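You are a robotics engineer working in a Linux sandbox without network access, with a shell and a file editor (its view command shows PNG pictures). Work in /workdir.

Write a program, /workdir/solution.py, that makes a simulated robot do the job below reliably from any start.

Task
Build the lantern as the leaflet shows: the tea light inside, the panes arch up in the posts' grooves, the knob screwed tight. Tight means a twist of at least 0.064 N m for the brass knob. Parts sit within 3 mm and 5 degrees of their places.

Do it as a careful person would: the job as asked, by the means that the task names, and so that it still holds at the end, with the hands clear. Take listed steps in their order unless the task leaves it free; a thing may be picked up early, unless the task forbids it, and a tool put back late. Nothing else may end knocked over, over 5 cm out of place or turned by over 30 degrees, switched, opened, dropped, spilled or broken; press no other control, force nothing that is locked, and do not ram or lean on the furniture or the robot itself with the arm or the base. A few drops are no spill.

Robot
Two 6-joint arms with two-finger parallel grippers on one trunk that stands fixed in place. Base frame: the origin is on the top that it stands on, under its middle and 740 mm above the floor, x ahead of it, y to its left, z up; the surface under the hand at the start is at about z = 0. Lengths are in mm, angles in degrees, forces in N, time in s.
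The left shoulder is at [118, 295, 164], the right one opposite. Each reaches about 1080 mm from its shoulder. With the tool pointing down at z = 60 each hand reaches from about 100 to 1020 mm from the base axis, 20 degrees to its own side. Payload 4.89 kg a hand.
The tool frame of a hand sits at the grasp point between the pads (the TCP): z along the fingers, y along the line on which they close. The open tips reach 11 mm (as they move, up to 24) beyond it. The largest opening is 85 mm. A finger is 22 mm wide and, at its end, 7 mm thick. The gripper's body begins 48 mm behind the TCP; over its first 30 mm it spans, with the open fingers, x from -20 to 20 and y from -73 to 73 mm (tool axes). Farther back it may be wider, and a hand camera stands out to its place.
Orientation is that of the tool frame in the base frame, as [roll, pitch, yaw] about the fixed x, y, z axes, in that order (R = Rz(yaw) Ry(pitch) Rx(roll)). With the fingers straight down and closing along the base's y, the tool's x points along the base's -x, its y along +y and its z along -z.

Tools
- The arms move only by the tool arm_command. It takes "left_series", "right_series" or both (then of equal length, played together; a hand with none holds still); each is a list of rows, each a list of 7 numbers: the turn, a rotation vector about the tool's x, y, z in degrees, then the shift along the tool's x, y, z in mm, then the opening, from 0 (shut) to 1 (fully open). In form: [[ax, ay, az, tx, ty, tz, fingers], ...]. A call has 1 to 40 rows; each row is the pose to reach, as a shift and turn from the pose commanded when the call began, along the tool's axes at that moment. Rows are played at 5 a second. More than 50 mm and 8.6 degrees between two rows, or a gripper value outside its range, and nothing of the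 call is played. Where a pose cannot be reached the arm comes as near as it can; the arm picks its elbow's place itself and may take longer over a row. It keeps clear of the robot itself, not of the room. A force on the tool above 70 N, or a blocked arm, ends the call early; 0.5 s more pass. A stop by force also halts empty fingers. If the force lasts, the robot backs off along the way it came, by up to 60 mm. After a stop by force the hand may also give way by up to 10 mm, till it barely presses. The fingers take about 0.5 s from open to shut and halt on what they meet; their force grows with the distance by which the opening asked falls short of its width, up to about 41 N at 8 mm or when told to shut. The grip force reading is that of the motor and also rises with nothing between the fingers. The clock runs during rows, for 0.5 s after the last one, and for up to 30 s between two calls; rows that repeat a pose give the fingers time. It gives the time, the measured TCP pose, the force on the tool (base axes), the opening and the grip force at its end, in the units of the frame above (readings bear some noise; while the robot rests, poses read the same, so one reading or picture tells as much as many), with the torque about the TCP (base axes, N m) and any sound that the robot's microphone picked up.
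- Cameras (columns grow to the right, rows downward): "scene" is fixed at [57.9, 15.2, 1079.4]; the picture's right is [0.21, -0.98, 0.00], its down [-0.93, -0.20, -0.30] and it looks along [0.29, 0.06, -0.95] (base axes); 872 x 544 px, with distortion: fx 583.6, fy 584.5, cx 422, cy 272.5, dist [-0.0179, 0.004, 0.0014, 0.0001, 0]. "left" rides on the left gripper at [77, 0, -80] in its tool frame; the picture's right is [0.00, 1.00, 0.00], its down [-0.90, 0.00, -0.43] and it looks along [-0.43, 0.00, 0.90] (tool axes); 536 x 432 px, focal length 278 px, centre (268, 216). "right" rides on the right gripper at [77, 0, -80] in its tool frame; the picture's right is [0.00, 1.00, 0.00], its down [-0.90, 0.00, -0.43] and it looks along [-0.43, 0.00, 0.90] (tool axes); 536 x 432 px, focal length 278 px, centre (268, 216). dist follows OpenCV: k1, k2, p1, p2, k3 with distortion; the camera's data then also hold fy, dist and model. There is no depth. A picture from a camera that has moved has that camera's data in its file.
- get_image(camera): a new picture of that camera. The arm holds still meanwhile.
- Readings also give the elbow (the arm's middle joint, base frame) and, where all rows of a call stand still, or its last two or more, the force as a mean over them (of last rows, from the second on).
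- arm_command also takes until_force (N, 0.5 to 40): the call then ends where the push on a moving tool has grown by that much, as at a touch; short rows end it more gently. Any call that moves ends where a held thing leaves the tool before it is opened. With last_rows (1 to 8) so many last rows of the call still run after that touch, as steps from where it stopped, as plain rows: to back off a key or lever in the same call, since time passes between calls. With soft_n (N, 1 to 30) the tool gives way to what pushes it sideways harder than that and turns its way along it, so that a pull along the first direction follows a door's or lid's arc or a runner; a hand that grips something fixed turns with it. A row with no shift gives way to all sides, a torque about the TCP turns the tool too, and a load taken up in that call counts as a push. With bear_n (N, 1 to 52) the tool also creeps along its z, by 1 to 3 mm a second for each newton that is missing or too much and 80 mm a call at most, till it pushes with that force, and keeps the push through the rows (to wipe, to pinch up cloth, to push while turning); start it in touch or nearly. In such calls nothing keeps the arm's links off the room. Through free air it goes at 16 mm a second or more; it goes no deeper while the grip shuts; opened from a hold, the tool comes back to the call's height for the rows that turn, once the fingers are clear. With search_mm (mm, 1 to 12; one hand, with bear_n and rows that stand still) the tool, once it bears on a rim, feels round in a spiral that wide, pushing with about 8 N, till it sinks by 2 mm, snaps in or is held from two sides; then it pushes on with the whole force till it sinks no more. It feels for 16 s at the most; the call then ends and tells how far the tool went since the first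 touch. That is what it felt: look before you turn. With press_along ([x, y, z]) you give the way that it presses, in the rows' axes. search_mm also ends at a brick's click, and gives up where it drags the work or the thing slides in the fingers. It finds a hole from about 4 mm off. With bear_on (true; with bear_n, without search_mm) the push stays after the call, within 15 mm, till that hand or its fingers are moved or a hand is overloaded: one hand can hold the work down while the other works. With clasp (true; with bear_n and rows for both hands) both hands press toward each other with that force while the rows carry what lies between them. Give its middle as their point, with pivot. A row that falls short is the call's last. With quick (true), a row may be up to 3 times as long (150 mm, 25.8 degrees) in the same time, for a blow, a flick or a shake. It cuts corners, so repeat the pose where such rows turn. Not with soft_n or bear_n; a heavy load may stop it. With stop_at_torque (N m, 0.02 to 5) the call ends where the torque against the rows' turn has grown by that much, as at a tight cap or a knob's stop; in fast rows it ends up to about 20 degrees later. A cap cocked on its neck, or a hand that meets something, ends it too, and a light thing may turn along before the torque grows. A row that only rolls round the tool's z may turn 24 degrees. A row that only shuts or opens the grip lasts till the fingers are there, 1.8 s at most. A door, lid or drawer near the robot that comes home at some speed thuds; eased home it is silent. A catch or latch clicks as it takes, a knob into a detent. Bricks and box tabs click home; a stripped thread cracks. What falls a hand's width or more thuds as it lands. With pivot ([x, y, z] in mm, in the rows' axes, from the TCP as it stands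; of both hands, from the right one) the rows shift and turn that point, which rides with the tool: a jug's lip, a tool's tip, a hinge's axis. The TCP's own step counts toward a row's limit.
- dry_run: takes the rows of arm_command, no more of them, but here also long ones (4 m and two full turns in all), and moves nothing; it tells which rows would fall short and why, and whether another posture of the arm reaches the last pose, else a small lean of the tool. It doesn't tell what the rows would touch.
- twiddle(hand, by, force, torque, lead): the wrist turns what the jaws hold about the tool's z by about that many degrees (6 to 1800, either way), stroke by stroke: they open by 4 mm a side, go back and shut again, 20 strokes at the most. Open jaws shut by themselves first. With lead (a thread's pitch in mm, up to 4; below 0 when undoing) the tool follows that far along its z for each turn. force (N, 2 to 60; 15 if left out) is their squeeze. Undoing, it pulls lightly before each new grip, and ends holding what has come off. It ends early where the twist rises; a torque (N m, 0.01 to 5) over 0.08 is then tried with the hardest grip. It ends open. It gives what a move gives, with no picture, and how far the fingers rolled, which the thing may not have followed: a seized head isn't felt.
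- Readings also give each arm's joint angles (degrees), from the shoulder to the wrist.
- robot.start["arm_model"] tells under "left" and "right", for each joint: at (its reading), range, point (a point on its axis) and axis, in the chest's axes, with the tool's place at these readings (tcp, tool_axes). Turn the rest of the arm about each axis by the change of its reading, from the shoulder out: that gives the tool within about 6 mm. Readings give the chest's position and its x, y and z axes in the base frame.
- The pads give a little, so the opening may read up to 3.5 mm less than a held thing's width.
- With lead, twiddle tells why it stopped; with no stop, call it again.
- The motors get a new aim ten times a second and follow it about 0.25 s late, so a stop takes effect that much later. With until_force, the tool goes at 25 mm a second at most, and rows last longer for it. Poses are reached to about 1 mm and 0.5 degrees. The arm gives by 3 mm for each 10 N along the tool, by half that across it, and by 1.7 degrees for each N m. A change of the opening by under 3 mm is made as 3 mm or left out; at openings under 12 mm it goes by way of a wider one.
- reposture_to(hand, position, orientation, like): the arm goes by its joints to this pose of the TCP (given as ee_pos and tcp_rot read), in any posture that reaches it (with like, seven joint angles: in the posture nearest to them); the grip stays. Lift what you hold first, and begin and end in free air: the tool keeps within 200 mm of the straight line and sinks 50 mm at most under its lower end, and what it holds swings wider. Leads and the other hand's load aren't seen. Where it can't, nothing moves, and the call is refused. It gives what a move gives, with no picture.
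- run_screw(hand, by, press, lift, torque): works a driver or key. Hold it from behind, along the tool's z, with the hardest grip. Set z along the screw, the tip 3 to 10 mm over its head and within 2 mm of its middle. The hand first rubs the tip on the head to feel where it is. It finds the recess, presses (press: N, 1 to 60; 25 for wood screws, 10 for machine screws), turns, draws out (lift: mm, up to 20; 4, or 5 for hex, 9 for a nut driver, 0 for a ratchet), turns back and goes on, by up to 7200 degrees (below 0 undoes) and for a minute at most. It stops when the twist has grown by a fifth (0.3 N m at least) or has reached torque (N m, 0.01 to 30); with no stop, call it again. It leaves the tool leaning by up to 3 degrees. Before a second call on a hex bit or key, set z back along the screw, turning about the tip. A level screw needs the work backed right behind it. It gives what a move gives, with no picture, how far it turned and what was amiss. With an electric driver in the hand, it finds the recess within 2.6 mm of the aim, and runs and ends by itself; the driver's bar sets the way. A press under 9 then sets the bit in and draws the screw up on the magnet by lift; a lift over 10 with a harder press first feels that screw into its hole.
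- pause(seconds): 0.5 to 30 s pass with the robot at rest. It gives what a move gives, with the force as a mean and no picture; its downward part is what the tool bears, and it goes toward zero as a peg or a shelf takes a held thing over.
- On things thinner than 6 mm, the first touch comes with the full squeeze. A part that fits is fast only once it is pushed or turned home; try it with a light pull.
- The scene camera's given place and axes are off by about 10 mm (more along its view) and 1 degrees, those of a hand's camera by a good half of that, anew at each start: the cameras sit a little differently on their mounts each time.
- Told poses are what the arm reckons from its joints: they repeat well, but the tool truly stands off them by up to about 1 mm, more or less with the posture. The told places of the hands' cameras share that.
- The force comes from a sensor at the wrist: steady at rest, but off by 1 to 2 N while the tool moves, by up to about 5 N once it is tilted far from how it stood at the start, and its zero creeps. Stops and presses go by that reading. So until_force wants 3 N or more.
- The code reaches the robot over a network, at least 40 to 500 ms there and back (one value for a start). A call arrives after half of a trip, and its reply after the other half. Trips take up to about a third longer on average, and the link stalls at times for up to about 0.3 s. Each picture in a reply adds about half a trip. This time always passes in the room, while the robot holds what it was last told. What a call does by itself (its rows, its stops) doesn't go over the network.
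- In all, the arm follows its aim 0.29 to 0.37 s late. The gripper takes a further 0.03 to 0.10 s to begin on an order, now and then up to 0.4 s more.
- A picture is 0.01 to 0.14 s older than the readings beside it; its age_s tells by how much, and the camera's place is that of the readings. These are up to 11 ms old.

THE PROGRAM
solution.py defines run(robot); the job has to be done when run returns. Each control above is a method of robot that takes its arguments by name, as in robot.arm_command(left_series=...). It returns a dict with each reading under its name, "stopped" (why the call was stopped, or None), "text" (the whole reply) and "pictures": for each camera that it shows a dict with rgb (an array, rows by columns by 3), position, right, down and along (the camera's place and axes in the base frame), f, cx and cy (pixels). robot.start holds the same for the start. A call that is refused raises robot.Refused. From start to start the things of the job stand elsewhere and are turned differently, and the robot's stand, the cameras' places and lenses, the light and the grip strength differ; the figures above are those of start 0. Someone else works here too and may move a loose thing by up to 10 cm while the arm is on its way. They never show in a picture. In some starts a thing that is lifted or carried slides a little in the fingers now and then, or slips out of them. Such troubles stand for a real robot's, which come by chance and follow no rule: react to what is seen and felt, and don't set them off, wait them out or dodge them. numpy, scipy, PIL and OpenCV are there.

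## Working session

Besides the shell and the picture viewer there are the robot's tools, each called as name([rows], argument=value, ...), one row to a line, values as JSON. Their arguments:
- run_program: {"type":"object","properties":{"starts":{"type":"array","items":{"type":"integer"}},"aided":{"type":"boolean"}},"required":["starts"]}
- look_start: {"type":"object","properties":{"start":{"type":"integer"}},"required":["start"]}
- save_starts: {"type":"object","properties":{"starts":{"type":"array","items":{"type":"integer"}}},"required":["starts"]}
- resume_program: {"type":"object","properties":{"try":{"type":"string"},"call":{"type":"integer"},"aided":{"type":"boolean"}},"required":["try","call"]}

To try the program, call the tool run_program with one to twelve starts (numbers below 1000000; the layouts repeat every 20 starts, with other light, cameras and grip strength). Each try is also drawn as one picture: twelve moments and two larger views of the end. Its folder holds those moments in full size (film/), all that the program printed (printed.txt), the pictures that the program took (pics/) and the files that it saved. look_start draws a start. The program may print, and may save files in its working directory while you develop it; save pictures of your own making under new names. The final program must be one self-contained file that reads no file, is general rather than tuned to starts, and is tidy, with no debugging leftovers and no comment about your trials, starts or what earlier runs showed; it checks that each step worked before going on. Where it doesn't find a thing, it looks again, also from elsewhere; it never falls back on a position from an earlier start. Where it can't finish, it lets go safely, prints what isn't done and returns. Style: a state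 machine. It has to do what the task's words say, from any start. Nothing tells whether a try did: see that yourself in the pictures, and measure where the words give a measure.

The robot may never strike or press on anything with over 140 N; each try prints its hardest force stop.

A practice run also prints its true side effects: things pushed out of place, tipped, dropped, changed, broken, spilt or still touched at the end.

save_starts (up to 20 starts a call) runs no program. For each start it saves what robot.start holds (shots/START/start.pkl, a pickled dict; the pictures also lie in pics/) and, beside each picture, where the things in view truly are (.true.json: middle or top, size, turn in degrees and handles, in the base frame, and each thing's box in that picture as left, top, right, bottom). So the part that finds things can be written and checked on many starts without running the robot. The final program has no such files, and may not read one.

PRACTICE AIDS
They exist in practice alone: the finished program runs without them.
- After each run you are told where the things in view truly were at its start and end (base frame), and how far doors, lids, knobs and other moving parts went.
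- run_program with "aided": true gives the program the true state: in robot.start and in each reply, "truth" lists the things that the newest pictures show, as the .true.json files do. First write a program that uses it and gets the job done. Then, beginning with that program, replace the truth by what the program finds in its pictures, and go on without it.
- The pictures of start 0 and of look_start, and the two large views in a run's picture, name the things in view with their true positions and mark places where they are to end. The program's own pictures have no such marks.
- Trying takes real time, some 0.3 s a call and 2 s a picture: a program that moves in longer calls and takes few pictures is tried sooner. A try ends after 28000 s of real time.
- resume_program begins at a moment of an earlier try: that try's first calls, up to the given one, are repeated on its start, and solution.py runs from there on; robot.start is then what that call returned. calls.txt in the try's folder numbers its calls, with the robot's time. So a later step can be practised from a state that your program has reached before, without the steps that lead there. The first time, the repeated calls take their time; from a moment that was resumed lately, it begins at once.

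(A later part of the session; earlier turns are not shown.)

```bash
cd /workdir && cat src/e_find.py src/f_world.py
```

```text
# ------------------------------------------------------------------ finding things by their colours


def ramp(values, zero, one):
    return ((values - zero) / (one - zero)).clip(0, 1)


def colours(view):
    """Maps, 0 to 1, of the kit's colours; the grey of the work top is the measure."""
    if "colours" in view.cache:
        return view.cache["colours"]
    rows, columns = np.mgrid[4:view.size[1]:8, 4:view.size[0]:8].reshape(2, -1)
    ground = view.on_level(np.c_[columns, rows], 0)
    free = ~view.outline(view.covers, 4)[rows, columns]
    near = free & (ground[:, 0] > 80) & (ground[:, 0] < 540) & (np.abs(ground[:, 1]) < 500)
    samples = view.smooth[rows, columns][near if near.sum() > 200 else free]
    plain = np.ptp(samples, axis=1) < 0.25 * samples.mean(1)
    samples = samples[plain] if plain.sum() > 100 else samples
    level = samples.mean(1)
    middling = (level >= np.percentile(level, 25)) & (level <= np.percentile(level, 75))
    rgb = (view.smooth + 5) / (np.median(samples[middling], 0) + 5)
    warm, yellow, bright = np.log(rgb[..., 0] / rgb[..., 1]), np.log(rgb[..., 1] / rgb[..., 2]), rgb.mean(2)
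    glare = ramp(view.smooth[..., 0], 235, 250) * ramp(yellow, 0.17, 0.27)
    grey = ramp(np.abs(warm - 0.03), 0.2, 0.13) * ramp(yellow, 0.32, 0.22)
    view.cache["colours"] = maps = {
        "brass": np.maximum(ramp(yellow, 0.5, 0.7) * ramp(warm, -0.05, 0.05) * ramp(warm, 0.7, 0.55), glare),
        "wood": ramp(yellow, 0.13, 0.25) * ramp(warm, 0.05, 0.13) * ramp(warm, 0.6, 0.45),
        "green": ramp(warm, -0.12, -0.22) * ramp(yellow, 0.08, 0.18),
        "red": ramp(warm, 0.35, 0.6) * ramp(yellow, 0.45, 0.3),
        "dark": ramp(bright, 0.85, 0.7) * grey,
        "pale": grey * (1 - glare) * np.maximum(ramp(bright, 1.35, 1.6) * ramp(yellow, -0.03, 0.01),
                                                ramp(yellow, 0.055, 0.1) * ramp(bright, 0.6, 0.8))}
    return maps


def find_foot(views):
    """The foot's rough pose, from the board's rim, its racks and the dark foot, and how well they match."""
    cell, half = 4.0, 95
    xs, ys = np.arange(-200, 900, cell), np.arange(-800, 800, cell)
    spots = np.stack([*np.meshgrid(xs, ys, indexing="ij"), np.full((len(xs), len(ys)), 15.0)], -1)
    plans, seen = np.zeros((2,) + spots.shape[:2], np.float32), np.zeros(spots.shape[:2], np.float32)
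    for view in views:
        uv = view.project(spots)
        clear = view.lookup(~view.outline(view.covers, 6), uv, False)
        seen += clear
        for plan, colour in zip(plans, ("wood", "dark")):
            plan += clear * view.lookup(cv2.blur(colours(view)[colour], (3, 3)), uv, 0)
    plans /= np.maximum(seen, 1)
    local = np.stack([*np.mgrid[-half:half + 1, -half:half + 1] * cell, np.full((2 * half + 1,) * 2, -19.0)], -1)
    depth = [s.distance(local.reshape(-1, 3) * (1, 1, 0) + s.middle * Z).reshape(local.shape[:2])
             for s in [BOARD, FOOT.solids[0]] + RACKS]
    wood = ((depth[0] <= 0) & (depth[0] > -4.2)) + 0.5 * (np.min(depth[2:], 0) < 0)
    patterns = [cv2.GaussianBlur(p.astype(np.float32), (0, 0), 1.2) for p in (wood, depth[1] < 0)]
    best = (-1.0, None)
    for yaw in np.arange(-180, 180, 2.0):
        turning = cv2.getRotationMatrix2D((half, half), yaw, 1)
        wood_match, dark_match = (cv2.matchTemplate(plan, cv2.warpAffine(p, turning, p.shape), method)
                                  for plan, p, method in zip(plans, patterns, (cv2.TM_CCORR_NORMED, cv2.TM_CCORR)))
        match = wood_match * (0.5 + 0.5 * dark_match / patterns[1].sum())
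        i, j = np.unravel_index(match.argmax(), match.shape)
        if match[i, j] > best[0]:
            best = (match[i, j], upright((xs[i + half], ys[j + half], FOOT_TOP), yaw))
    return best[1], best[0]


def find_leaflet(views, foot):
    """The pose of the leaflet's stand, in the middle of its front edge."""
    slope = unit((193, 0, 265))
    inside = [s * slope + y * Y for s in (8, 30, 60) for y in np.linspace(-203, 203, 12)]
    outside = [s * slope + y * Y for s in range(10, 100, 10) for y in (-222, 222)]
    outside += [(-10, y, 0) for y in np.linspace(-200, 200, 12)]
    guess = foot @ shift(LEAFLET_AHEAD, 0, -FOOT_TOP)
    twists = grid((25, 5), (300, 6), (0, 0), (0, 0), (0, 0), (4, 2))
    merit = np.zeros(len(twists))
    for view in views:
        pale = np.where(view.outline(view.covers, 6), 0, colours(view)["pale"] - 0.5)
        for points, sign in ((inside, 1), (outside, -1)):
            merit += sign * view.lookup(pale, view.project(moved_points(guess, twists, apply(guess, points))), 0).sum(1)
    return guess @ twist(twists[merit.argmax()])


def sightings(view, part, known, foot):
    """Places on the work top where a patch of the part's colour and of about its size shows."""
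    mask = (colours(view)[part.colour] > 0.5) & ~view.outline(view.covers + known, 2)
    thin = 1 if part is PANE else 2
    labels, count = ndimage.label(widen(widen(widen(mask, 1), -thin - 1), thin))
    found = []
    for k, region in enumerate(ndimage.find_objects(labels)):
        patch = ndimage.binary_fill_holes(labels[region] == k + 1)
        uv = np.array(ndimage.center_of_mass(patch))[::-1] + (region[1].start, region[0].start)
        place = view.on_level(uv, BOARD_TOP + min(part.middle[2], part.radius))[0]
        x, y, _ = apply(inv(foot), place)
        if place[0] < 60 or x > 230 or abs(y) > 560:
            continue
        expected = view.outline([([part.envelope], pose(place - part.middle))]).sum()
        ratio = patch.sum() / max(expected, 1)
        if 0.25 < ratio < 4:
            found.append((abs(np.log(ratio)), place))
    return [place for _, place in sorted(found, key=lambda f: f[0])]


def ground_under(points, foot):
    """Height of the table, the board, the racks or the foot under each point."""
    local = apply(inv(foot), points)
    height = np.zeros(local.shape[:-1])
    for solid in [BOARD] + RACKS + FOOT.solids:
        height[((local > solid.low) & (local < solid.high))[..., :2].all(-1)] = FOOT_TOP + solid.high[2]
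    return height


def resting(part, ways, place, foot):
    """The pose of a part that has its middle over place and is turned in that of the ways which lets it sink lowest."""
    points = np.einsum("kij,nj->kni", ways, part.points - part.middle) + place
    rise = (ground_under(points, foot) - points[..., 2]).max(1)
    axes = ways[rise.argmin()]
    return pose(place + rise.min() * Z - axes @ part.middle, axes)


def settled(part, T, foot):
    """The pose that a part near T comes to: flat on what is under it, or tipped over an edge."""
    axis = T[:3, 2]
    axes = swing(axis, Z if lean(T) < 55 else axis * (1, 1, 0)) @ T[:3, :3]
    most = np.degrees(np.arctan2(BOARD_TOP, 0.8 * part.radius)) + 8
    tips = [np.eye(3)] + [turn(foot[:3, :3] @ turn(Z, 90 * k) @ X, a) for k in range(4) for a in np.linspace(0, most, 30)[1:]]
    return resting(part, np.array(tips) @ axes, apply(T, part.middle), foot)


def attitudes(part):
    """Ways in which a part may lie: upright, leaning over an edge, or toppled."""
    yaws = np.arange(0, 360 / part.turns, 6.0) if part.turns else [0.0]
    slant = min(22.0, 700 / part.radius)
    leans = [np.eye(3)] + [turn(turn(Z, a) @ X, slant) for a in range(0, 360, 90)]
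    ways = [[L @ turn(Z, yaw) for yaw in yaws] for L in leans]
    if part.topples:
        ways += [[turn(Z, yaw + a) @ turn(Y, 90) for yaw in np.arange(0, 90, 7.5)] for a in range(0, 360, 90)]
    return ways


def likeness(views, part, T, known):
    """How well a part's outline at T matches a patch of its colour, 0 to 1; the worst view counts."""
    scores = []
    for view in views:
        maps = colours(view)
        free = ~view.outline(view.covers + known, 2)
        own = view.outline([(part.hull, T)])
        inside, round_it = widen(own, -1) & free, widen(own, 5) & ~widen(own, 2) & free
        if inside.sum() > max(12, 0.25 * widen(own, -1).sum()) and round_it.any():
            score = min(1.0, maps[part.colour][inside].mean() / 0.85) - maps[part.colour][round_it].mean()
            for colour, point in part.marks:
                uv = view.project(apply(T, [point]))
                if view.lookup(free, uv, False)[0] and not hidden([(part.hull, T)], view.camera[:3, 3], apply(T, [point]), 0):
                    score -= 0.15 * (1 - view.lookup(maps[colour], uv, 0)[0])
            scores.append(score)
    return min(scores, default=0.0)


def sureness(views, part, body, known):
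    return 0.6 * likeness(views, part, body.pose, known) + 0.4 * body.support


def refit(views, part, T, known, sigma, reaches):
    """A part fitted from T on, by level shifts, a rise, and turns about its middle."""
    body = Loose(T, sigma, pose(apply(T, part.middle)), part.shape)
    fit(views, [body], known, reaches)
    return body


def refine(views, part, T, known, foot):
    """The pose of a loose part that is about at T, and how sure that is, 0 to 1."""
    turning = 5 if part.turns or lean(T) > 55 else 0
    free = refit(views, part, T, known, (4, 4, 4, 8, 8, turning), (6, 4, 3, 2))
    free = body = refit(views, part, free.pose, known, (4, 4, 4, 8, 8, turning), (3, 2))
    for reaches in ((6, 4, 3), (3, 2)):
        body = refit(views, part, settled(part, body.pose, foot), known, (4, 4, 0.4, 0.2, 0.2, turning), reaches)
    return max([(body.pose, sureness(views, part, body, known)), (free.pose, sureness(views, part, free, known) - 0.12)],
               key=lambda found: found[1])


def recognise(views, part, place, known, foot, reach=15):
    """The part's pose near place and how sure that is, 0 to 1."""
    shifts = grid((reach, 3), (reach, 3), (0, 0))
    probes = part.points[::len(part.points) // 80 + 1]
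    maps = [np.where(view.outline(view.covers + known, 1), 0.5, cv2.blur(colours(view)[part.colour], (3, 3)))
            for view in views]
    trials = []
    for ways in attitudes(part):
        poses = [resting(part, axes[None], place, foot) for axes in ways]
        points = np.array([apply(T, probes) for T in poses])[:, None] + shifts[None, :, None]
        merit = sum(view.lookup(m, view.project(points), 0.5).mean(-1) for view, m in zip(views, maps))
        i, j = np.unravel_index((merit - 1e-4 * np.abs(shifts).sum(1)).argmax(), merit.shape)
        trials.append((merit[i, j], pose(shifts[j]) @ poses[i]))
    enough = max(merit for merit, _ in trials) - 0.12 * len(views)
    return max((refine(views, part, T, known, foot) for merit, T in trials if merit > enough), key=lambda found: found[1])


def in_rack(views, part, T, known):
    """The fitted body of a post or a pane that stands in its rack about at T."""
    body = Loose(T, (2, 2, 0.4, 1.5 if part is PANE else 0.4, 0.4, 1), shape=part.shape)
    scan(views, body, grid((2, 1), (1, 1), (0, 0), (2.4, 0.6) if part is PANE else (0, 0), (0, 0), (0, 0)), known)
    fit(views, [body], known, reaches=(3, 2, 2))
    return body


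def grooves_forward(views, T):
    """A post's pose, turned so that the dark notches in its top lie on its x and y, and how plain that is."""
    notch = np.array([(x, y, 120) for x in (5, 6, 7) for y in (-0.5, 0, 0.5)])
    solid = np.array([(x, y, 120) for x in (5, 6) for y in (-4.5, 4.5)])
    dark = np.zeros(4)
    for view, k in itertools.product(views, range(4)):
        inside, beside = (view.sample(view.project(apply(T @ spin(Z, 90 * k), p))).mean() for p in (notch, solid))
        dark[k] += (1 - inside / beside) / len(views)
    pairs = dark + np.roll(dark, -1)
    return T @ spin(Z, 90 * pairs.argmax()), np.diff(np.sort(pairs))[-1]

# ------------------------------------------------------------------ the work place

MAST = box(-200, 75, -75, 75, 0, 1200)
BOUNDS = [box(350, 450, -900, 900, -29, 1200), box(-600, 450, 775, 875, -29, 1200)]
CARRY_HEIGHT = 85.0


class Thing:
    """One part of the kit, where it was last seen, and its stand in a rack as long as it may be there."""

    def __init__(self, part, T=None):
        self.part, self.pose = part, T
        self.stand = T


class World:
    """What is known to stand where."""

    def __init__(self, foot, leaflet):
        self.foot, self.leaflet = foot, leaflet
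        self.things = [Thing(part) for part in (FRAME, ROOF, HOLDER, LIGHT, KNOB)]
        for part, stands, yaw in ((POST, POST_STANDS, 0), (PANE, PANE_STANDS, 90)):
            self.things += [Thing(part, foot @ upright((x, y, BOARD_TOP - FOOT_TOP), yaw)) for x, y in stands]

    def move_foot(self, foot):
        for thing in self.things:
            if thing.stand is not None:
                thing.pose = thing.stand = foot @ inv(self.foot) @ thing.stand
        self.foot = foot

    def known(self, *without):
        """The solids that stand on the work top, with their poses."""
        return ([(FOOT.solids + RACKS, self.foot), ([LEAFLET], self.leaflet)]
                + [(t.part.shape.solids, t.pose) for t in self.things if t.pose is not None and t not in without])

    def room(self, points, *without, enough=30.0):
        """How far points keep from everything, up to enough."""
        least = min(enough, points[:, 2].min())
        for solids, T in self.known(*without) + [([BOARD] + BOUNDS, self.foot), ([MAST], np.eye(4))]:
            local = apply(inv(T), points)
            for solid in solids:
                near = ((local > solid.low - least) & (local < solid.high + least)).all(1)
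                if near.any():
                    least = min(least, solid.distance(local[near]).min())
                if least <= 0:
                    return 0.0
        return least

    def free_spots(self, thing, radius):
        """Level places with nothing within radius."""
        disc = np.vstack([circle(r, 0, 24) for r in np.linspace(2, radius, 6)])
        for x, y in itertools.product(range(-210, 111, 20), range(-300, 301, 20)):
            place = apply(self.foot, (x, y, 0)) * (1, 1, 0)
            ground = ground_under(place + disc, self.foot)
            if np.ptp(ground[:96]) == 0 and ground.max() <= BOARD_TOP:
                if self.room(place + disc + (ground.max() + 3) * Z, thing, enough=3) > 2.9:
                    yield place + ground[0] * Z


def not_along(direction):
    """Rates lines of sight by how nearly they run along a level direction."""
    return lambda sight, T: 70 * (unit(sight[:2]) @ unit(direction[:2])) ** 2


class Pilot:
    """Finds poses and ways on which a hand and its load keep clear of the world."""

    def __init__(self, world):
        self.world = world

    def room_at(self, hand, T, width, *without):
        """The room round a gripper at T; 0 where the arm cannot be there."""
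        room = self.world.room(apply(T, hand_points(round(width))), *without)
        if room > 0:
            q = hand.posture(T)
            if q is None or self.world.room(hand.links(q), *without, enough=LINK_RADIUS) < LINK_RADIUS:
                return 0.0
        return room

    def is_clear(self, hand, goals, load):
        """Whether the way through the goals has room; near its ends it need have no more than they have."""
        poses = hand.route(goals, 25.0, 12.0)
        if poses is None:
            return False
        points = np.vstack([hand_points(round(max(hand.width, hand.opening))), load])
        ends = [(T, self.world.room(apply(T, points)), apply(T, points)[:, 2].min()) for T in (hand.aim, goals[-1])]
        for T in poses:
            spread = apply(T, points)
            away = [np.linalg.norm((T - end)[:2, 3]) + gap(T, end)[1] for end, _, _ in ends]
            room = min(25, *[0.7 * at_end + 0.4 * d for (_, at_end, _), d in zip(ends, away)])
            height = min(CARRY_HEIGHT, *[low - 3 + d for (_, _, low), d in zip(ends, away)])
            if spread[:, 2].min() < height or self.world.room(spread) < room:
                return False
        return True

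    def way(self, hand, goal, onward=(), load=()):
        """Goals that lead a hand to a pose from which it can go onward, or None."""
        start, load = hand.aim, np.reshape(load, (-1, 3))
        top = max(start[2, 3], goal[2, 3])
        hub = pose(apply(self.world.foot, (0, 100 * hand.outward, 0)), goal[:3, :3])
        ways = [[goal]] + [[raised(T, height - T[2, 3]) for T in (start, *via, goal)] + [goal]
                           for via in ([], [hub]) for height in np.arange(top, max(top, 400) + 1, 35)]
        for goals in itertools.islice((goals for goals in ways if self.is_clear(hand, goals, load)), 0, 9, 2):
            if not hand.obstacle_on(goals + list(onward)):
                return goals
        return None

    def go(self, hand, goal, onward=(), load=()):
        """Take a hand to a pose, if there is a way."""
        goals = self.way(hand, goal, onward, load)
        if goals is not None:
            hand.move(*goals)
        return goals is not None

    def park(self, hand):
        """Take a hand out of the other's way."""
        spot = hand.home.copy()
        spot[1, 3] = hand.outward * max(abs(spot[1, 3]), hand.outward * self.world.foot[1, 3] + 330)
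        if gap(hand.tool, spot)[0] > 10 and not self.go(hand, spot):
            raise Trouble(f"the {hand.side} arm finds no way aside")

    def look_at(self, hand, points, without=(), dislike=lambda sight, T: 0, distance=190.0):
        """A picture of points from a free place, if there is one; dislike rates a line of sight and its tool pose."""
        target, options = points.mean(0), []
        for yaw, tilt, far, aside in itertools.product(range(0, 360, 30), (0, 15, -15, 30, -30), (1, 1.3, 1.7),
                                                       ((0, 0), (0, -0.3), (0.4, 0), (-0.4, 0))):
            axes = turn(Z, yaw) @ turn(Y, tilt) @ DOWN
            sight = axes @ hand.mount[:3, :3] @ unit((*aside, 1))
            eye = target - far * distance * sight
            T = pose(eye - axes @ hand.mount[:3, 3], axes)
            cost = (0.6 * abs(tilt) + 60 * (far - 1) + 30 * np.linalg.norm(aside) + 0.08 * gap(T, hand.tool)[1]
                    + 300 * max(0, -sight[2] - 0.95) + dislike(sight, T))
            options.append((cost, T, eye))
        known = self.world.known(*without)
        usable = (T for _, T, eye in sorted(options, key=lambda option: option[0])
                  if hidden(known, eye, points, 0).mean() < 0.25 and self.room_at(hand, T, hand.opening) > 24)
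        for T in itertools.islice(usable, 0, 60, 5):
            if self.go(hand, T):
                return hand.look()
        return None
```

```bash
cd /workdir && cat src/g_build.py
```

```text
# ------------------------------------------------------------------ the job

SURE = 0.6
SPARE_OPENING = 18.0
TWIST, PITCH = 0.1, 1.0


def grip_pose(part, yaw, flip, tilt, back):
    """The tool in the frame of a part that it holds."""
    return (spin(Z, yaw) @ shift(0, part.grip_y, part.grip_z) @ spin(Z, flip) @ spin(Y, tilt)
            @ pose(axes=DOWN) @ shift(0, 0, part.grip_depth - back - tip_reach(part.width)))


def grips(part):
    """Ways of holding a part, each with its tilt to the part's axis and how far it is drawn back."""
    yaws = np.arange(0, 360, 360 / part.turns if part.turns else 15)
    tilts = [0, 8, 16, 24, 32] + [45, 55, 70, 90] * part.topples
    return [(abs(tilt), back, grip_pose(part, yaw, flip, tilt, back))
            for yaw in yaws for flip in ((0, 180) if part.grip_y else (0,))
            for tilt in {*tilts, *(-t for t in tilts)} for back in np.arange(0, min(abs(tilt) / 4, part.grip_depth + 3) + 1, 2.5)]


def straight_way(seat, entry):
    """A part's poses on the way into its seat, closely spaced where it may touch."""
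    heights = np.r_[entry + np.arange(2, -3, -1.0), np.arange(entry - 3, 3, -4.0), np.arange(2, -8, -1.0)]
    return [raised(seat, height) for height in heights]


def corner_first_way(seat, entry, side):
    """A pane's poses into its grooves: one corner enters and eases its post aside, then the other follows."""
    def at(x, depth, tilt):
        return seat @ shift(side * x, 0, entry - depth) @ spin(Y, side * tilt) @ shift(-side * 36, 0, 0)
    marks = np.array([(34.3, -3, 4), (34.3, 2.7, 4), (37, 3, 4), (37, 3.5, 0), (36, 8, 0)])
    steps = [np.linspace(a, b, n + 1)[:-1] for a, b, n in zip(marks, marks[1:], (6, 2, 5, 2))]
    return [at(*mark) for mark in np.vstack(steps)] + straight_way(seat, entry - 7)[5:]


class Builder:
    """The state machine: each state is a method that returns the next one."""

    def __init__(self, robot):
        self.rig = Rig(robot)
        self.refused = robot.Refused
        self.steps = leaflet_steps()
        self.world = self.pilot = None
        self.step = self.thing = self.hand = None
        self.grip = None                  # the planned tool pose in the part's frame
        self.hold = None                  # the held part's pose in the tool's frame
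        self.views = []
        self.troubles = 0

    def run(self):
        state = self.survey
        while state:
            try:
                state = state()
            except (Trouble, self.refused) as trouble:
                print("trouble:", trouble)
                self.troubles += 1
                state = self.recover if self.troubles < 6 else None

    # ---- getting to know the place

    def survey(self):
        for hand in self.rig.hands:
            hand.move(raised(hand.aim, 380 - hand.aim[2, 3]), hand.home)
        views = [hand.look() for hand in self.rig.hands] + [self.rig.scene()]
        foot, match = find_foot(views)
        if match < 0.45:
            raise Trouble("the lantern's foot is not in sight")
        self.world = World(foot, find_leaflet(views[:2], foot))
        self.pilot = Pilot(self.world)
        for hand in self.rig.hands:
            self.take_over(hand)
            self.calibrate(hand)
        for hand, view in zip(self.rig.hands, views):
            view.camera = hand.bias @ view.tool @ hand.mount
        for thing in self.world.things:
            if thing.pose is None:
                thing.pose = self.spot(thing, views[:2])
        return self.choose

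    def take_over(self, hand):
        self.pilot.park(self.rig.other(hand))
        self.hand = hand

    def calibrate(self, hand):
        """Find how the hand's camera sits, from pictures of the foot, and the foot with it."""
        world = self.world
        top = world.foot[:3, 3]
        poses = [pose(top + place, turn(Z, yaw) @ DOWN) for place, yaw in
                 (((-20, 0, 270), 0), ((0, 0, 130), -100), ((0, 70, 170), 0), ((0, -70, 170), 0), ((0, 0, 130), 100))]
        for axes, distance in ((turn(Y, 25) @ DOWN, 250), (turn(X, -25 * hand.outward) @ DOWN, 270)):
            poses.append(pose(top - axes @ apply(hand.mount, distance * Z), axes))
        views, wobbles = [], []
        for T in poses:
            if self.pilot.go(hand, T):
                view = hand.look()
                seen = Loose(world.foot, (4, 4, 4, 0.5, 0.5, 1), shape=FOOT)
                scan([view], seen, grid((26, 2), (26, 2), (20, 4), (0, 0), (0, 0), (2, 2)))
                wobbles.append(Loose(np.eye(4), (0.3, 0.3, 0.3, 0.05, 0.05, 0.05)))
                wobbles[-1].x = untwist(inv(view.camera) @ world.foot @ inv(seen.pose) @ view.camera)
                views.append(view)
        foot = Loose(world.foot, (8, 8, 1, 0, 0, 2), shape=FOOT)
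        mount = Loose(np.eye(4), (6, 6, 9, 0.6, 0.6, 0.5))
        fit(views, [foot], reaches=(5, 8, 5, 3, 2, 2), cameras=[[mount, wobble] for wobble in wobbles])
        if len(views) < 4 or foot.support < 0.5:
            raise Trouble(f"the {hand.side} camera does not show the foot well")
        hand.mount = hand.mount @ mount.pose
        if hand is self.rig.hands[0]:
            world.move_foot(upright((*foot.pose[:2, 3], FOOT_TOP), heading(foot.pose)))
        correction = world.foot @ inv(foot.pose)
        hand.bias, hand.aim = correction @ hand.bias, correction @ hand.aim

    # ---- finding the next part

    def choose(self):
        self.troubles = 0
        self.step = next((step for step in self.steps if step.thing is None), None)
        if self.step is None:
            return self.finish
        built = [step.thing for step in self.steps]
        self.thing = next(t for t in self.world.things if t.part is self.step.part and t not in built)
        return self.find

    def spot(self, thing, views):
        """The likeliest pose of a loose thing in any of the views, or None."""
        known, foot = self.world.known(thing), self.world.foot
        found = [recognise([view], thing.part, place, known, foot)
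                 for view in views for place in sightings(view, thing.part, known, foot)[:3]]
        T, sure = max(found, key=lambda f: f[1], default=(None, 0.0))
        return T if sure > SURE else None

    def look_near(self, points, without, **options):
        """A picture of points by the nearer hand, or else by the other."""
        for hand in sorted(self.rig.hands, key=lambda hand: -hand.outward * points[:, 1].mean()):
            self.take_over(hand)
            hand.opening = OPEN
            view = self.pilot.look_at(hand, points, without, **options)
            if view:
                return view
        raise Trouble(f"no hand can look for the {self.thing.part.name}")

    def find(self):
        thing, part = self.thing, self.thing.part
        if thing.stand is not None:
            return self.find_in_rack
        if thing.pose is None:
            return self.search
        first = self.look_near(apply(thing.pose, part.points[::12]), [thing])
        self.views = [first]
        thing.pose = self.spot(thing, self.views)
        if thing.pose is None:
            return self.search
        second = self.pilot.look_at(self.hand, apply(thing.pose, part.points[::12]), [thing],
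                                    not_along(thing.pose[:3, 3] - first.camera[:3, 3]))
        if second:
            self.views.append(second)
            T, sure = recognise(self.views, part, apply(thing.pose, part.middle), self.world.known(thing), self.world.foot, 6)
            if sure < SURE:
                raise Trouble(f"the {part.name} is not where it was")
            thing.pose = T
        return self.approach

    def find_in_rack(self):
        thing, part = self.thing, self.thing.part
        points = apply(thing.stand, part.points[::12])
        options = {"dislike": not_along(thing.stand[:3, 0])} if part is PANE else {}
        self.views = [self.look_near(points[points[:, 2] > 40], [thing], **options)]
        body = in_rack(self.views, part, thing.stand, self.world.known(thing))
        thing.pose = upright(body.pose[:3, 3], heading(body.pose))
        if body.support < 0.55:
            thing.stand = None
            return self.find
        if part is POST:
            thing.pose = upright(body.pose[:3, 3], heading(grooves_forward(self.views, body.pose)[0]))
        return self.approach

    def search(self):
        thing = self.thing
        for hand in self.rig.hands:
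            hand.opening = OPEN
            self.pilot.go(hand, hand.home)
        thing.pose = self.spot(thing, [hand.look() for hand in self.rig.hands])
        for place in ((-120, 230), (60, 230), (0, 0), (-160, 0), (-120, -230), (60, -230)):
            if thing.pose is None:
                view = self.look_near(apply(self.world.foot, square(120, 0, place)), self.world.things, distance=280)
                thing.pose = self.spot(thing, [view])
        if thing.pose is None:
            raise Trouble(f"the {thing.part.name} is not in sight")
        return self.find

    # ---- taking hold

    def seats(self, hold):
        """Turns about its seat with which the part, held so, can be seated, the best first."""
        hand, part, options = self.hand, self.step.part, []
        if 180 - lean(hold) > (3 if part is KNOB else 20):
            return []
        for yaw in [0] if part is POST else np.arange(0, 360, 360 / part.turns if part.turns else 30):
            T = self.world.foot @ self.step.seat @ spin(Z, yaw) @ inv(hold)
            room = self.pilot.room_at(hand, T, part.width + 12, self.thing)
            if room > 1.5:
                options.append((abs(hand.posture(T)[-1]) / 10 - min(room, 10), yaw))
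        return [yaw for _, yaw in sorted(options)]

    def rests(self, hold, standing):
        """Poses in which the part, held so, can be put down, standing or lying, and taken again to more avail."""
        hand, part = self.hand, self.thing.part
        handy = apply(self.world.foot, (-40, 110 * hand.outward, 0))
        spots = sorted(self.world.free_spots(self.thing, (part.radius if standing else part.size / 2) * 1.3 + 22),
                       key=lambda place: np.linalg.norm(place - handy))
        for place, yaw in itertools.product(spots[:16:3], range(0, 360, 45)):
            axes = turn(Z, yaw) if standing else turn(Z, yaw) @ swing(hold[2, :3], -Z)
            T = resting(part, axes[None], place, self.world.foot)
            T = T if standing else settled(part, T, self.world.foot)
            again = [g for tilt, _, g in grips(part) if tilt == (0 if standing else 45) and lean(T @ g) > 130]
            if (self.pilot.room_at(hand, T @ inv(hold), part.width + SPARE_OPENING, self.thing) > 1.5
                    and any(self.pilot.room_at(hand, T @ g, part.width + SPARE_OPENING, self.thing) > 2 for g in again[:10])):
                yield T

    def approach(self):
        thing, part, hand = self.thing, self.thing.part, self.hand
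        opening = hand.opening = part.width + SPARE_OPENING
        lying = lean(thing.pose) > 55
        options = []
        for tilt, back, grip in grips(part):
            T = thing.pose @ grip
            if lean(T) > 120 and abs(T[2, 1]) < (0.14 if lying else 0.5):
                options.append((tilt + 2 * back + 0.5 * (180 - lean(T)) + 0.03 * gap(T, hand.aim)[1], tilt, grip))
        usable, outlets = [], {}
        for cost, tilt, grip in sorted(options, key=lambda option: option[0]):
            if len(usable) > 3 and cost > min(c for c, _ in usable):
                break
            T = thing.pose @ grip
            room = self.pilot.room_at(hand, T, opening, thing)
            if room < 2 or self.pilot.room_at(hand, T @ shift(0, 0, -25), opening) < 2:
                continue
            if self.seats(inv(grip)):
                usable.append((cost + 3 * max(0, 8 - room), grip))
            elif part is not PANE:
                way = round(inv(grip)[0, 2], 2), tilt
                if way not in outlets:
                    outlets[way] = (30 if tilt < 60 and next(self.rests(inv(grip), True), None) is not None else 90 if lying else None)
                if outlets[way]:
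                    usable.append((cost + 3 * max(0, 8 - room) + outlets[way], grip))
        for _, grip in sorted(usable, key=lambda option: option[0])[:8]:
            T = thing.pose @ grip
            back = tip_reach(opening) + 18 - apply(inv(grip), part.shape.corners)[:, 2].min()
            if self.pilot.go(hand, T @ shift(0, 0, -min(back, 70)), [T]):
                self.grip = grip
                return self.grasp
        raise Trouble(f"no way to take hold of the {part.name}")

    def grasp(self):
        thing, part, hand = self.thing, self.thing.part, self.hand
        known = self.world.known(thing)
        self.views.append(hand.look())
        if thing.stand is not None:
            T = in_rack(self.views, part, thing.pose, known).pose
            thing.pose = upright(T[:3, 3], heading(T))
        else:
            T, sure = refine(self.views, part, thing.pose, known, self.world.foot)
            if sure < SURE:
                raise Trouble(f"the {part.name} is not where it was")
            thing.pose = T if part.turns else pose(T[:3, 3], swing(thing.pose[:3, 2], T[:3, 2]) @ thing.pose[:3, :3])
        T = thing.pose @ self.grip
        if hand.move(T @ shift(0, 0, 5 - gap(hand.aim, T)[0]), T, step=4, until_force=6):
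            raise Trouble(f"the fingers met something on the way to the {part.name}")
        hand.set_fingers(0)
        if not self.is_holding():
            raise Trouble(f"the fingers missed the {part.name}")
        self.hold = inv(hand.tool) @ thing.pose
        self.hold[1, 3] = inv(self.grip)[1, 3]
        thing.pose = None
        hand.move(raised(T, 25), step=5)
        return self.carry

    def is_holding(self):
        width = self.thing.part.width
        return max(width - 4, 0.8) < self.hand.width < width + 2.5

    def check_hold(self, views):
        """See how the part sits in the fingers; it may have slid and turned between the pads."""
        part, tool, known = self.thing.part, views[0].tool, self.world.known()
        if not self.is_holding():
            raise Trouble(f"the {part.name} has left the fingers")
        bodies = [Loose(tool @ self.hold, sigma, tool @ shift(0, 0, 12), part.shape)
                  for sigma in ((1, 0.3, 0.7, 0.3, 1, 0.3), (8, 0.3, 8, 0.3, 8, 0.3))]
        scan(views, bodies[1], grid((8, 1), (0, 0), (12, 1), (0, 0), (12, 1), (0, 0)), known)
        for body in bodies:
            fit(views, [body], known, reaches=(3, 2, 2))
        still, slid = bodies
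        self.hold = inv(tool) @ (slid if slid.support > still.support + 0.04 else still).pose

    # ---- seating

    def carry(self):
        hand, part = self.hand, self.thing.part
        if part is not PANE:
            self.check_hold([hand.look()])
        for yaw in self.seats(self.hold):
            seat = self.world.foot @ self.step.seat @ spin(Z, yaw)
            over = raised(seat, part.entry + 25) @ inv(self.hold)
            if self.pilot.go(hand, over, [seat @ inv(self.hold)], apply(self.hold, part.points)):
                self.hold = self.hold @ spin(Z, -yaw)
                return self.insert
        return self.put_down

    def put_down(self):
        hand, thing, part = self.hand, self.thing, self.thing.part
        for T in itertools.islice(itertools.chain(self.rests(self.hold, True), self.rests(self.hold, False)), 12):
            if self.pilot.go(hand, raised(T, 25) @ inv(self.hold), [T @ inv(self.hold)], apply(self.hold, part.points)):
                break
        else:
            raise Trouble(f"no place to put the {part.name} down")
        self.check_hold([hand.look()])
        hand.move(raised(T, 8) @ inv(self.hold), step=8)
        hand.move(raised(T, -8) @ inv(self.hold), step=1, until_force=3)
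        thing.stand = None
        self.let_go(SPARE_OPENING)
        return self.find

    def let_go(self, spare):
        hand, part = self.hand, self.thing.part
        self.thing.pose, self.hold = hand.tool @ self.hold, None
        hand.set_fingers(part.width + spare)
        hand.move(hand.aim @ shift(0, 0, -55), step=10)

    def watch(self):
        """Set the other hand so that its camera sees the held pane and the posts from the side."""
        seat, other = self.world.foot @ self.step.seat, self.rig.other(self.hand)

        def dislike(sight, T):
            apart = np.linalg.norm((T - self.world.foot)[:2, 3])
            return 200 * (1 - abs(sight @ seat[:3, 1])) + 200 * max(0, sight[1] * other.outward + 0.3) + 5 * max(0, 190 - apart)

        other.opening = OPEN
        points = apply(raised(seat, 120), PANE.points[::12])
        if not self.pilot.look_at(other, points, self.world.things, dislike, distance=300):
            raise Trouble("the other hand cannot watch the pane")

    def seat_in(self, views):
        """Where the step's seat is, by pictures of the foot and of the parts that carry it; later views are trued to the first."""
        world, step = self.world, self.step
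        load = [] if self.hold is None else [(self.thing.part.shape.solids, views[0].tool @ self.hold)]
        foot = Loose(world.foot, (1, 1, 0.7, 0.1, 0.1, 0.2), shape=FOOT)
        wobbles = [Loose(np.eye(4), (1, 1, 1, 0.15, 0.15, 0.15)) for _ in views[1:]]
        fit(views, [foot], world.known()[1:] + load, (4, 3, 2, 2), [[]] + [[wobble] for wobble in wobbles])
        for view, wobble in zip(views[1:], wobbles):
            view.camera = view.camera @ wobble.pose
        if not step.carriers:
            return foot.pose @ step.seat
        things = [carrier.thing for carrier in step.carriers]
        bodies = [Loose(foot.pose @ carrier.seat, (0.7, 0.7, 0.4, 0.4, 0.4, 0.8), shape=carrier.part.shape)
                  for carrier in step.carriers]
        fit(views, bodies, world.known(*things) + load, reaches=(4, 3, 2, 2))
        top = square(16, things[0].part.hull[0].high[2])
        planned, seen = (np.vstack([apply(T, top) for T in poses])
                         for poses in zip(*[(body.guess, body.pose) for body in bodies]))
        return level_match(planned, seen) @ foot.pose @ step.seat

    def align(self):
        """Look at the held part and at its seat, which is returned."""
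        views = [self.hand.look()] + ([self.rig.other(self.hand).look()] if self.step.part is PANE else [])
        seat = self.seat_in(views)
        self.check_hold(views)
        return seat

    def insert(self):
        hand, part = self.hand, self.thing.part
        if part is PANE:
            self.watch()
        hand.move(raised(self.align(), part.entry + 7) @ inv(self.hold), step=8)
        for k, offset in enumerate([(0, 0), (0, 0.6), (0, -0.6), (0, 0), (0.8, 0), (-0.8, 0), (0, 0), (0.7, 0.7), (-0.7, -0.7),
                                    (0, 0), (0.7, -0.7), (-0.7, 0.7)]):
            if offset == (0, 0):
                seat = self.align()
            aim = pose((seat @ inv(self.hold))[:3, :3] @ (*offset, 0)) @ seat
            way = corner_first_way(aim, part.entry, (-1) ** (k // 3)) if part is PANE else straight_way(aim, part.entry)
            hand.move(raised(way[0], 2) @ inv(self.hold), step=4)
            hand.play([T @ inv(self.hold) for T in way], until_force=4)
            above = (hand.tool @ self.hold - seat)[2, 3]
            print("insert", part.name, offset, "above", round(above, 2), hand.force)
            if part is KNOB:
                return self.screw
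            if above < part.entry - 4.5 - 6 * (part is PANE):
                return self.release
            hand.move(raised(hand.aim, part.entry + 7 - above), step=5)
        raise Trouble(f"the {part.name} does not go in")

    def screw(self):
        hand, tight = self.hand, 0
        for _ in range(5):
            stopped = self.rig.call("twiddle", hand=hand.side, by=1800, torque=TWIST, lead=PITCH)["stopped"]
            hand.aim = hand.tool
            tight = tight + 1 if stopped and "rose to the torque" in stopped else 0
            if tight == 2:
                return self.release
        raise Trouble("the knob does not get tight")

    def release(self):
        self.let_go(12)
        return self.verify

    def verify(self):
        thing, part = self.thing, self.thing.part
        thing.pose = None
        views = [self.hand.look()] + ([self.rig.other(self.hand).look()] if part is PANE else [])
        body = Loose(self.seat_in(views), (1.5, 1.5, 2, 1, 1, 1.5), shape=part.shape)
        fit(views, [body], self.world.known(), reaches=(5, 3, 2, 2))
        print("seated", part.name, body.x, body.support)
        thing.pose, thing.stand, self.step.thing = self.world.foot @ self.step.seat, None, thing
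        return self.choose

    # ---- trouble, and the end

    def recover(self):
        hand, thing = self.hand, self.thing
        if self.hold is not None and self.is_holding():
            hand.move(raised(hand.aim, 25), step=5)
            return self.carry
        if self.hold is not None:
            thing.pose = settled(thing.part, hand.tool @ self.hold, self.world.foot)
            self.hold = None
        hand.set_fingers(max(hand.width, thing.part.width + SPARE_OPENING))
        hand.move(hand.aim @ shift(0, 0, -30), step=10)
        return self.find

    def finish(self):
        for hand in self.rig.hands:
            self.pilot.park(hand)


def run(robot):
    Builder(robot).run()
```

```bash
cd /workdir && cat tail.py dev.py t10.py t11.py crop.py show.py; ls; ls runs | tail -40; nproc; free -g
```

```text
# ---- development hooks
import pickle, time, os, sys, traceback
np.set_printoptions(precision=2, suppress=True, linewidth=170)
RESUME = None
LOG = dict(calls=0, shots=[], fits=0)
_call, _fit = Rig.call, fit


def call(self, name, **a):
    LOG['calls'] += 1
    r = _call(self, name, **a)
    if r.get('stopped') and 'as much as was asked' not in r['stopped']:
        b = LOG.get('b'); print('   STOP', name, r['stopped'][:200], b.hand.tool[:3, 3] if b and b.hand else '', [l for l in r['text'].split('\n') if 'sound' in l])
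    if name == 'twiddle': print('   twiddle', [l for l in r['text'].split('\n') if 'rolled' in l or 'strokes' in l or 'sound' in l])
    if name == 'dry_run' and 'short' in r['text']: print('   dry:', r['text'][:150])
    return r
Rig.call = call


def draw(view, bodies, others):
    k = 2
    im = cv2.resize((255 * (view.rgb[:, :, ::-1] / 255.) ** 0.75).astype(np.uint8), None, fx=k, fy=k, interpolation=cv2.INTER_CUBIC)
    for b in bodies:
        rest = list(others) + [(o.shape.solids, o.pose) for o in bodies if o is not b]
        p, uv, n = visible_edges(view, view.camera, b, rest)
        if not len(p): continue
        off, st = edge_offsets(view, uv, n, 2)
        for q, o, s in zip(uv, off, st):
            cv2.circle(im, tuple(np.round(((q + .5) * k - .5) * 16).astype(int)), 14, (0, 255, 0) if (s > 1.5 and abs(o) < 0.8) else (0, 0, 255), -1, cv2.LINE_AA, 4)
    return im


def fit(views, bodies, others=(), reaches=(8, 5, 3, 2), cameras=None):
    _fit(views, bodies, others, reaches, cameras)
    who = sys._getframe(1).f_code.co_name
    if who not in ('refit',):
        for b in bodies: print('     fit', who, 'pic', getattr(views[-1], 'n', '?'), b.x, 'sup %.2f/%d' % (b.support, b.seen), 'sd', b.spread)
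        if who == 'calibrate': print('     mount', cameras[0][0].x, cameras[0][0].spread)
        elif who in ('check_hold', 'seat_in', 'release', 'verify'):
            LOG['fits'] += 1
            for v in views: cv2.imwrite('f%03d_%s_%s.jpg' % (getattr(v, 'n', 0), who, LOG['fits']), draw(v, bodies, others))


_look = Hand.look
def look(self):
    v = _look(self)
    b = LOG.get('b')
    if b and b.hold is not None and self is b.hand and self.rig.read.get('truth'):
        T = self.tool @ b.hold; c = apply(T, b.thing.part.shape.corners[:, 2].max() / 2 * Z)
        for t in sorted([t for t in self.rig.read['truth'] if b.thing.part.name in t['name']], key=lambda t: np.linalg.norm(t['centre'] - c))[:1]:
            print('     true-held', self.tool[:3, :3].T @ (t['centre'] - c), 'tilt', t['tilt'], 'vs %.1f' % lean(T), 'w', self.width)
    v.n = len(LOG['shots']); v.truth = self.rig.read.get('truth'); v.side = self.side; v.call = LOG['calls']
    LOG['shots'].append(dict(rgb=v.rgb, camera=v.camera, tool=v.tool, focal=v.focal, centre=v.centre, side=v.side, truth=v.truth,
                             widths=[h.width for h in self.rig.hands], tools=[h.tool for h in self.rig.hands]))
    return v
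Hand.look = look

STATES = 'survey choose find find_in_rack search approach grasp carry put_down insert screw release verify finish recover inspect'.split()
def traced(name):
    inner = getattr(Builder, name)
    def state(self):
        t = time.process_time()
        print('[%s] call %d t=%.0f %s %s' % (name, LOG['calls'], self.rig.read['time'], self.thing.part.name if self.thing else '', self.hand.side if self.hand else ''))
        save(self, name)
        try:
            return inner(self)
        finally:
            if time.process_time() - t > 3: print('   cpu %.1f' % (time.process_time() - t))
            if self.thing and self.thing.pose is not None and name in ('find', 'find_in_rack', 'search', 'release', 'put_down'):
                T = self.thing.pose; c = apply(T, self.thing.part.shape.corners[:, 2].max() / 2 * Z)
                tr = [t for t in self.rig.read.get('truth') or [] if self.thing.part.name in t['name']]
                print('   at', c, 'lean %.1f yaw %.1f' % (lean(T), heading(T)), [(t['centre'], t['tilt'], t['yaw']) for t in sorted(tr, key=lambda t: np.linalg.norm(t['centre'] - c))[:1]])
    setattr(Builder, name, state)
for n in STATES:
    if hasattr(Builder, n): traced(n)

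PARTS = dict((p.name, p) for p in (HOLDER, LIGHT, POST, PANE, FRAME, ROOF, KNOB))
SAVED = {}
class Keep(pickle.Pickler):
    def persistent_id(self, o):
        if isinstance(o, Part): return ('part', o.name)
        if o is LOG.get('robot') or o is LOG['robot'].Refused: return ('robot', o is LOG['robot'])
        if isinstance(o, View): return ('view', getattr(o, 'n', -1))
        if isinstance(o, type) and o.__name__ in globals() and globals()[o.__name__] is o and o.__module__ == Builder.__module__: return ('class', o.__name__)
def save(b, name):
    import io
    f = io.BytesIO(); read = b.rig.read; b.rig.read = {k: v for k, v in read.items() if k != 'pictures'}
    try: Keep(f).dump(b.__dict__)
    finally: b.rig.read = read
    SAVED[LOG['calls']] = (name, f.getvalue(), len(LOG['shots']))
def view_of(s, n):
    v = View(dict(rgb=s['rgb'], right=s['camera'][:3, 0], down=s['camera'][:3, 1], along=s['camera'][:3, 2], position=s['camera'][:3, 3], f=s['focal'][0], fy=s['focal'][1], cx=s['centre'][0] + .5, cy=s['centre'][1] + .5),
             [(finger_solids(w) + HAND_SOLIDS[:1], T) for w, T in zip(s['widths'], s['tools'])])
    v.tool, v.n, v.truth, v.side = s['tool'], n, s['truth'], s['side']
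    return v
def restore(path, call, robot):
    import io
    d = pickle.load(open(path, 'rb')); name, blob, n = d['saved'][call]
    class Get(pickle.Unpickler):
        def persistent_load(self, p):
            return {'part': lambda: PARTS[p[1]], 'robot': lambda: robot if p[1] else getattr(robot, 'Refused', Exception), 'class': lambda: globals()[p[1]],
                    'view': lambda: view_of(d['shots'][p[1]], p[1]) if p[1] >= 0 else None}[p[0]]()
    b = Builder.__new__(Builder); b.__dict__.update(Get(io.BytesIO(blob)).load())
    LOG['calls'], LOG['shots'] = call, d['shots'][:n]
    SAVED.update({k: v for k, v in d['saved'].items() if k <= call})
    return b, name


def run(robot):
    LOG['robot'] = robot
    try:
        if RESUME:
            b, name = restore(RESUME[0], RESUME[1], robot)
            b.rig.read.update(robot.start)
            for old, new in zip(b.steps, leaflet_steps()): old.seat = new.seat
            b.survey, real = getattr(b, name), b.survey
            first = b.survey
            def once():
                del b.__dict__['survey']
                return first()
            b.survey = once
        else:
            b = Builder(robot)
        LOG['b'] = b
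        b.run()
    except Exception:
        print(traceback.format_exc())
    finally:
        pickle.dump(dict(saved=SAVED, shots=LOG['shots']), open('state.pkl', 'wb'))
        for _ in range(40): print()
        print('calls', LOG['calls'], 'pictures', len(LOG['shots']), 'cpu %.0f' % time.process_time())
import glob,pickle,json,sys,time
for f in sorted(glob.glob('/workdir/src/[a-y]_*.py')): exec(compile(open(f).read(),f,'exec'))
np.set_printoptions(precision=2,suppress=True,linewidth=170)
def draw(view,bodies,camera=None,k=2,crop=None,others=(),gamma=0.7,res=True):
    camera=view.camera if camera is None else camera
    im=(255*(view.rgb[:,:,::-1]/255.)**gamma).astype(np.uint8)
    im=cv2.resize(im,None,fx=k,fy=k,interpolation=cv2.INTER_CUBIC)
    al=[]
    for b in bodies:
        rest=list(others)+[(o.shape.solids,o.pose) for o in bodies if o is not b]
        p,uv,n=visible_edges(view,camera,b,rest)
        if not len(p): continue
        off,st=edge_offsets(view,uv,n,2)
        al.append(uv)
        for q,o,s in zip(uv,off,st):
            c=(0,255,0) if (s>1.5 and abs(o)<0.8) else (0,0,255)
            cv2.circle(im,tuple(np.round(((q+.5)*k-.5)*16).astype(int)),16,c,-1,cv2.LINE_AA,4)
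    if crop and al:
        al=np.vstack(al)*k; c=(al.min(0)+al.max(0))/2; w=max((al.max(0)-al.min(0)).max()/2*1.25,30)
        im=cv2.getRectSubPix(im,(int(2*w),int(2*w)),tuple(map(float,c))); im=cv2.resize(im,(crop,crop),interpolation=cv2.INTER_AREA if 2*w>crop else cv2.INTER_CUBIC)
    return im
def sheet(ims,cols,name):
    h=max(i.shape[0] for i in ims); w=max(i.shape[1] for i in ims)
    out=np.zeros((h*((len(ims)+cols-1)//cols),w*cols,3),np.uint8)
    for n,i in enumerate(ims): out[n//cols*h:n//cols*h+i.shape[0],n%cols*w:n%cols*w+i.shape[1]]=i
    cv2.imwrite('/workdir/v/'+name+'.png',out)
def load(path):
    d=pickle.load(open(path,'rb')); st=d['start']; nom={}
    for h in('left','right'):
        T=pose(st[h+'_ee_pos'],Rotation.from_euler('xyz',st[h+'_tcp_rot'],degrees=True).as_matrix())
        nom[h]=inv(T)@View(st['pictures'][h]).camera
    views=[]
    for s in d['shots']:
        v=View(s['pic'],[(finger_solids(w)+HAND_SOLIDS[:1],T) for w,T in zip(s['widths'],s['tools'])])
        v.tag,v.side,v.truth=s['tag'],s['side'],s['truth']
        if v.side!='scene':
            v.tool=s['tools'][v.side=='right']; v.camera=v.tool@nom[v.side]
        views.append(v)
    return views,st,nom
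def tr(st,n): return [t for t in st['truth'] if n in t['name']]
def calib(views,st,nom,verbose=True):
    c=tr(st,'foot')[0]['centre']; out={}
    for h in nom:
        vs=[v for v in views if v.side==h and v.tag=='cal']
        F=Loose(upright((c[0],c[1],29)),(5,5,1,0,0,2),shape=FOOT)
        mount=Loose(np.eye(4),(6,6,9,.6,.6,.5))
        wob=[Loose(np.eye(4),(.3,.3,.3,.05,.05,.05)) for v in vs]
        fit(vs,[F],cameras=[[mount,w] for w in wob],reaches=(16,12,8,5,3,2,2))
        if verbose: print(h,F.x,round(F.support,2),mount.x,mount.spread)
        for v in views:
            if v.side==h: v.camera=v.camera@mount.pose
        out[h]=F.pose
    return out
def shots_of(run):
    d=pickle.load(open(f'/workdir/runs/{run}/state.pkl','rb')); out=[]
    for n,s in enumerate(d['shots']):
        v = View(dict(rgb=s['rgb'], right=s['camera'][:3, 0], down=s['camera'][:3, 1], along=s['camera'][:3, 2], position=s['camera'][:3, 3], f=s['focal'][0], fy=s['focal'][1], cx=s['centre'][0] + .5, cy=s['centre'][1] + .5),
             [(finger_solids(w) + HAND_SOLIDS[:1], T) for w, T in zip(s['widths'], s['tools'])])
        v.tool, v.n, v.truth, v.side, v.widths = s['tool'], n, s['truth'], s['side'], s['widths']; out.append(v)
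    return out
PARTS = dict((p.name, p) for p in (HOLDER, LIGHT, POST, PANE, FRAME, ROOF, KNOB))
class Dummy:
    class Refused(Exception): pass
    def dry_run(self,**a): return dict(text='ok',stopped=None)
def states(run):
    d=pickle.load(open(f'/workdir/runs/{run}/state.pkl','rb')); return d
def builder(d,call):
    import io
    name,blob,n=d['saved'][call]
    def view_of(n):
        s=d['shots'][n]
        v = View(dict(rgb=s['rgb'], right=s['camera'][:3, 0], down=s['camera'][:3, 1], along=s['camera'][:3, 2], position=s['camera'][:3, 3], f=s['focal'][0], fy=s['focal'][1], cx=s['centre'][0] + .5, cy=s['centre'][1] + .5),
             [(finger_solids(w) + HAND_SOLIDS[:1], T) for w, T in zip(s['widths'], s['tools'])])
        v.tool, v.n, v.truth, v.side = s['tool'], n, s['truth'], s['side']; return v
    class Get(pickle.Unpickler):
        def persistent_load(self, p):
            return {'part': lambda: PARTS[p[1]], 'robot': lambda: Dummy() if p[1] else Dummy.Refused, 'class': lambda: globals()[p[1]], 'view': lambda: view_of(p[1]) if p[1] >= 0 else None}[p[0]]()
    b = Builder.__new__(Builder); b.__dict__.update(Get(io.BytesIO(blob)).load()); b.name=name; b.nshots=n; b.view_of=view_of
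    return b
from dev import *
import os
# true hold changes while a thing is held
for run in sys.argv[1:]:
    if not os.path.exists(f'runs/{run}/state.pkl'): continue
    d=pickle.load(open(f'runs/{run}/state.pkl','rb')); last=None
    for n,s in enumerate(d['shots']):
        k=s['side']=='right'; w=s['widths'][k]; T=s['tool']
        near=[t for t in s['truth'] or [] if np.linalg.norm(np.array(t['centre'])-T[:3,3])<75 and not any(x in t['name'] for x in ('foot','board','leaflet'))]
        W={'holder':44,'light':37.5,'post':16,'pane':2,'frame':23,'roof':30,'knob':23.6}
        near=[t for t in near if any(a in t['name'] and abs(b-w)<1.3 for a,b in W.items())]
        if not near:
            if last and last[3]==k: last=None
            continue
        t=min(near,key=lambda t:np.linalg.norm(apply(inv(T),t['centre'])[:2])); c=apply(inv(T),t['centre'])
        if last and last[0]==t['name'] and (np.linalg.norm(c-last[1])>1.6 or abs(abs(t['tilt']-(180-lean(T)))-last[2])>1.6): print(run,n,t['name'],'from',last[1],'to',c,'tilt',t['tilt'],'tool',round(180-lean(T),1))
        last=(t['name'],c,abs(t['tilt']-(180-lean(T))),k)
from dev import *
run=sys.argv[1]
d=pickle.load(open(f'runs/{run}/state.pkl','rb'))
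foot=[t for s in d['shots'] for t in s['truth'] if 'foot' in t['name']][0]['centre']
for n in map(int,sys.argv[2:]):
    s=d['shots'][n]
    print(n,s['side'],'tool',s['tool'][:3,3]-np.r_[foot[:2],0],'x',s['tool'][:3,0])
    for t in s['truth']:
        c=np.array(t['centre'])-np.r_[foot[:2],0]
        if np.abs(c[:2]).max()<60 and ('post' in t['name'] or 'pane' in t['name']): print('    ',t['name'][-4:],c,t['tilt'],t['yaw'])
print([t for t in s['truth'] if 'pane' in t['name']][0])
import sys,cv2,glob,numpy as np
# crop.py run scale x0 y0 w h pattern...
d=sys.argv[1]; k=float(sys.argv[2]); x,y,w,h=map(int,sys.argv[3:7]); ims=[]
for pat in sys.argv[7:]:
    f=sorted(glob.glob(f'/workdir/runs/{d}/{pat}*.jpg'))[-1]
    im=cv2.resize(cv2.imread(f)[y:y+h,x:x+w],None,fx=k,fy=k,interpolation=cv2.INTER_CUBIC); cv2.putText(im,f.split('/')[-1],(5,20),0,0.6,(0,255,255),2); ims.append(im)
cols=min(3 if len(ims)!=4 else 2,len(ims)); h,w=ims[0].shape[:2]
out=np.zeros((h*((len(ims)+cols-1)//cols),w*cols,3),np.uint8)
for n,i in enumerate(ims): out[n//cols*h:n//cols*h+i.shape[0],n%cols*w:n%cols*w+i.shape[1]]=i
cv2.imwrite('/workdir/v/a.png',out)
import sys,cv2,glob,numpy as np
d=sys.argv[1]; ims=[]
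for pat in sys.argv[2:]:
    for f in sorted(glob.glob(f'/workdir/runs/{d}/{pat}*.jpg')):
        im=cv2.imread(f)[130:730,236:836]; cv2.putText(im,f.split('/')[-1],(5,20),0,0.6,(0,255,255),2); ims.append(im)
cols=min(3,len(ims)); h,w=ims[0].shape[:2]
out=np.zeros((h*((len(ims)+cols-1)//cols),w*cols,3),np.uint8)
for n,i in enumerate(ims): out[n//cols*h:n//cols*h+h,n%cols*w:n%cols*w+w]=i
cv2.imwrite('/workdir/v/a.png',out)
__pycache__
body.py
body2.py
crop.py
dev.py
lib0.py
mk.sh
pics
res.sh
runs
shots
show.py
solution.py
src
start0
t1.py
t10.py
t11.py
t12.py
t13.py
t14.py
t15.py
t16.py
t17.py
t2.py
t3.py
t4.py
t5.py
t6.py
t7.py
t8.py
t9.py
tail.py
v
002_start1
003_start1
004_start1
005_start1
006_start0
006_start2
006_start5
006_start8
007_start2
008_start2
009_start0
010_start0
011_start2
012_start3
012_start4
012_start7
013_start0
013_start1
013_start10
013_start11
013_start12
013_start13
013_start5
013_start6
013_start8
013_start9
014_start9
2
               total        used        free      shared  buff/cache   available
Mem:               3           0           3           0           0           3
Swap:              0           0           0
```

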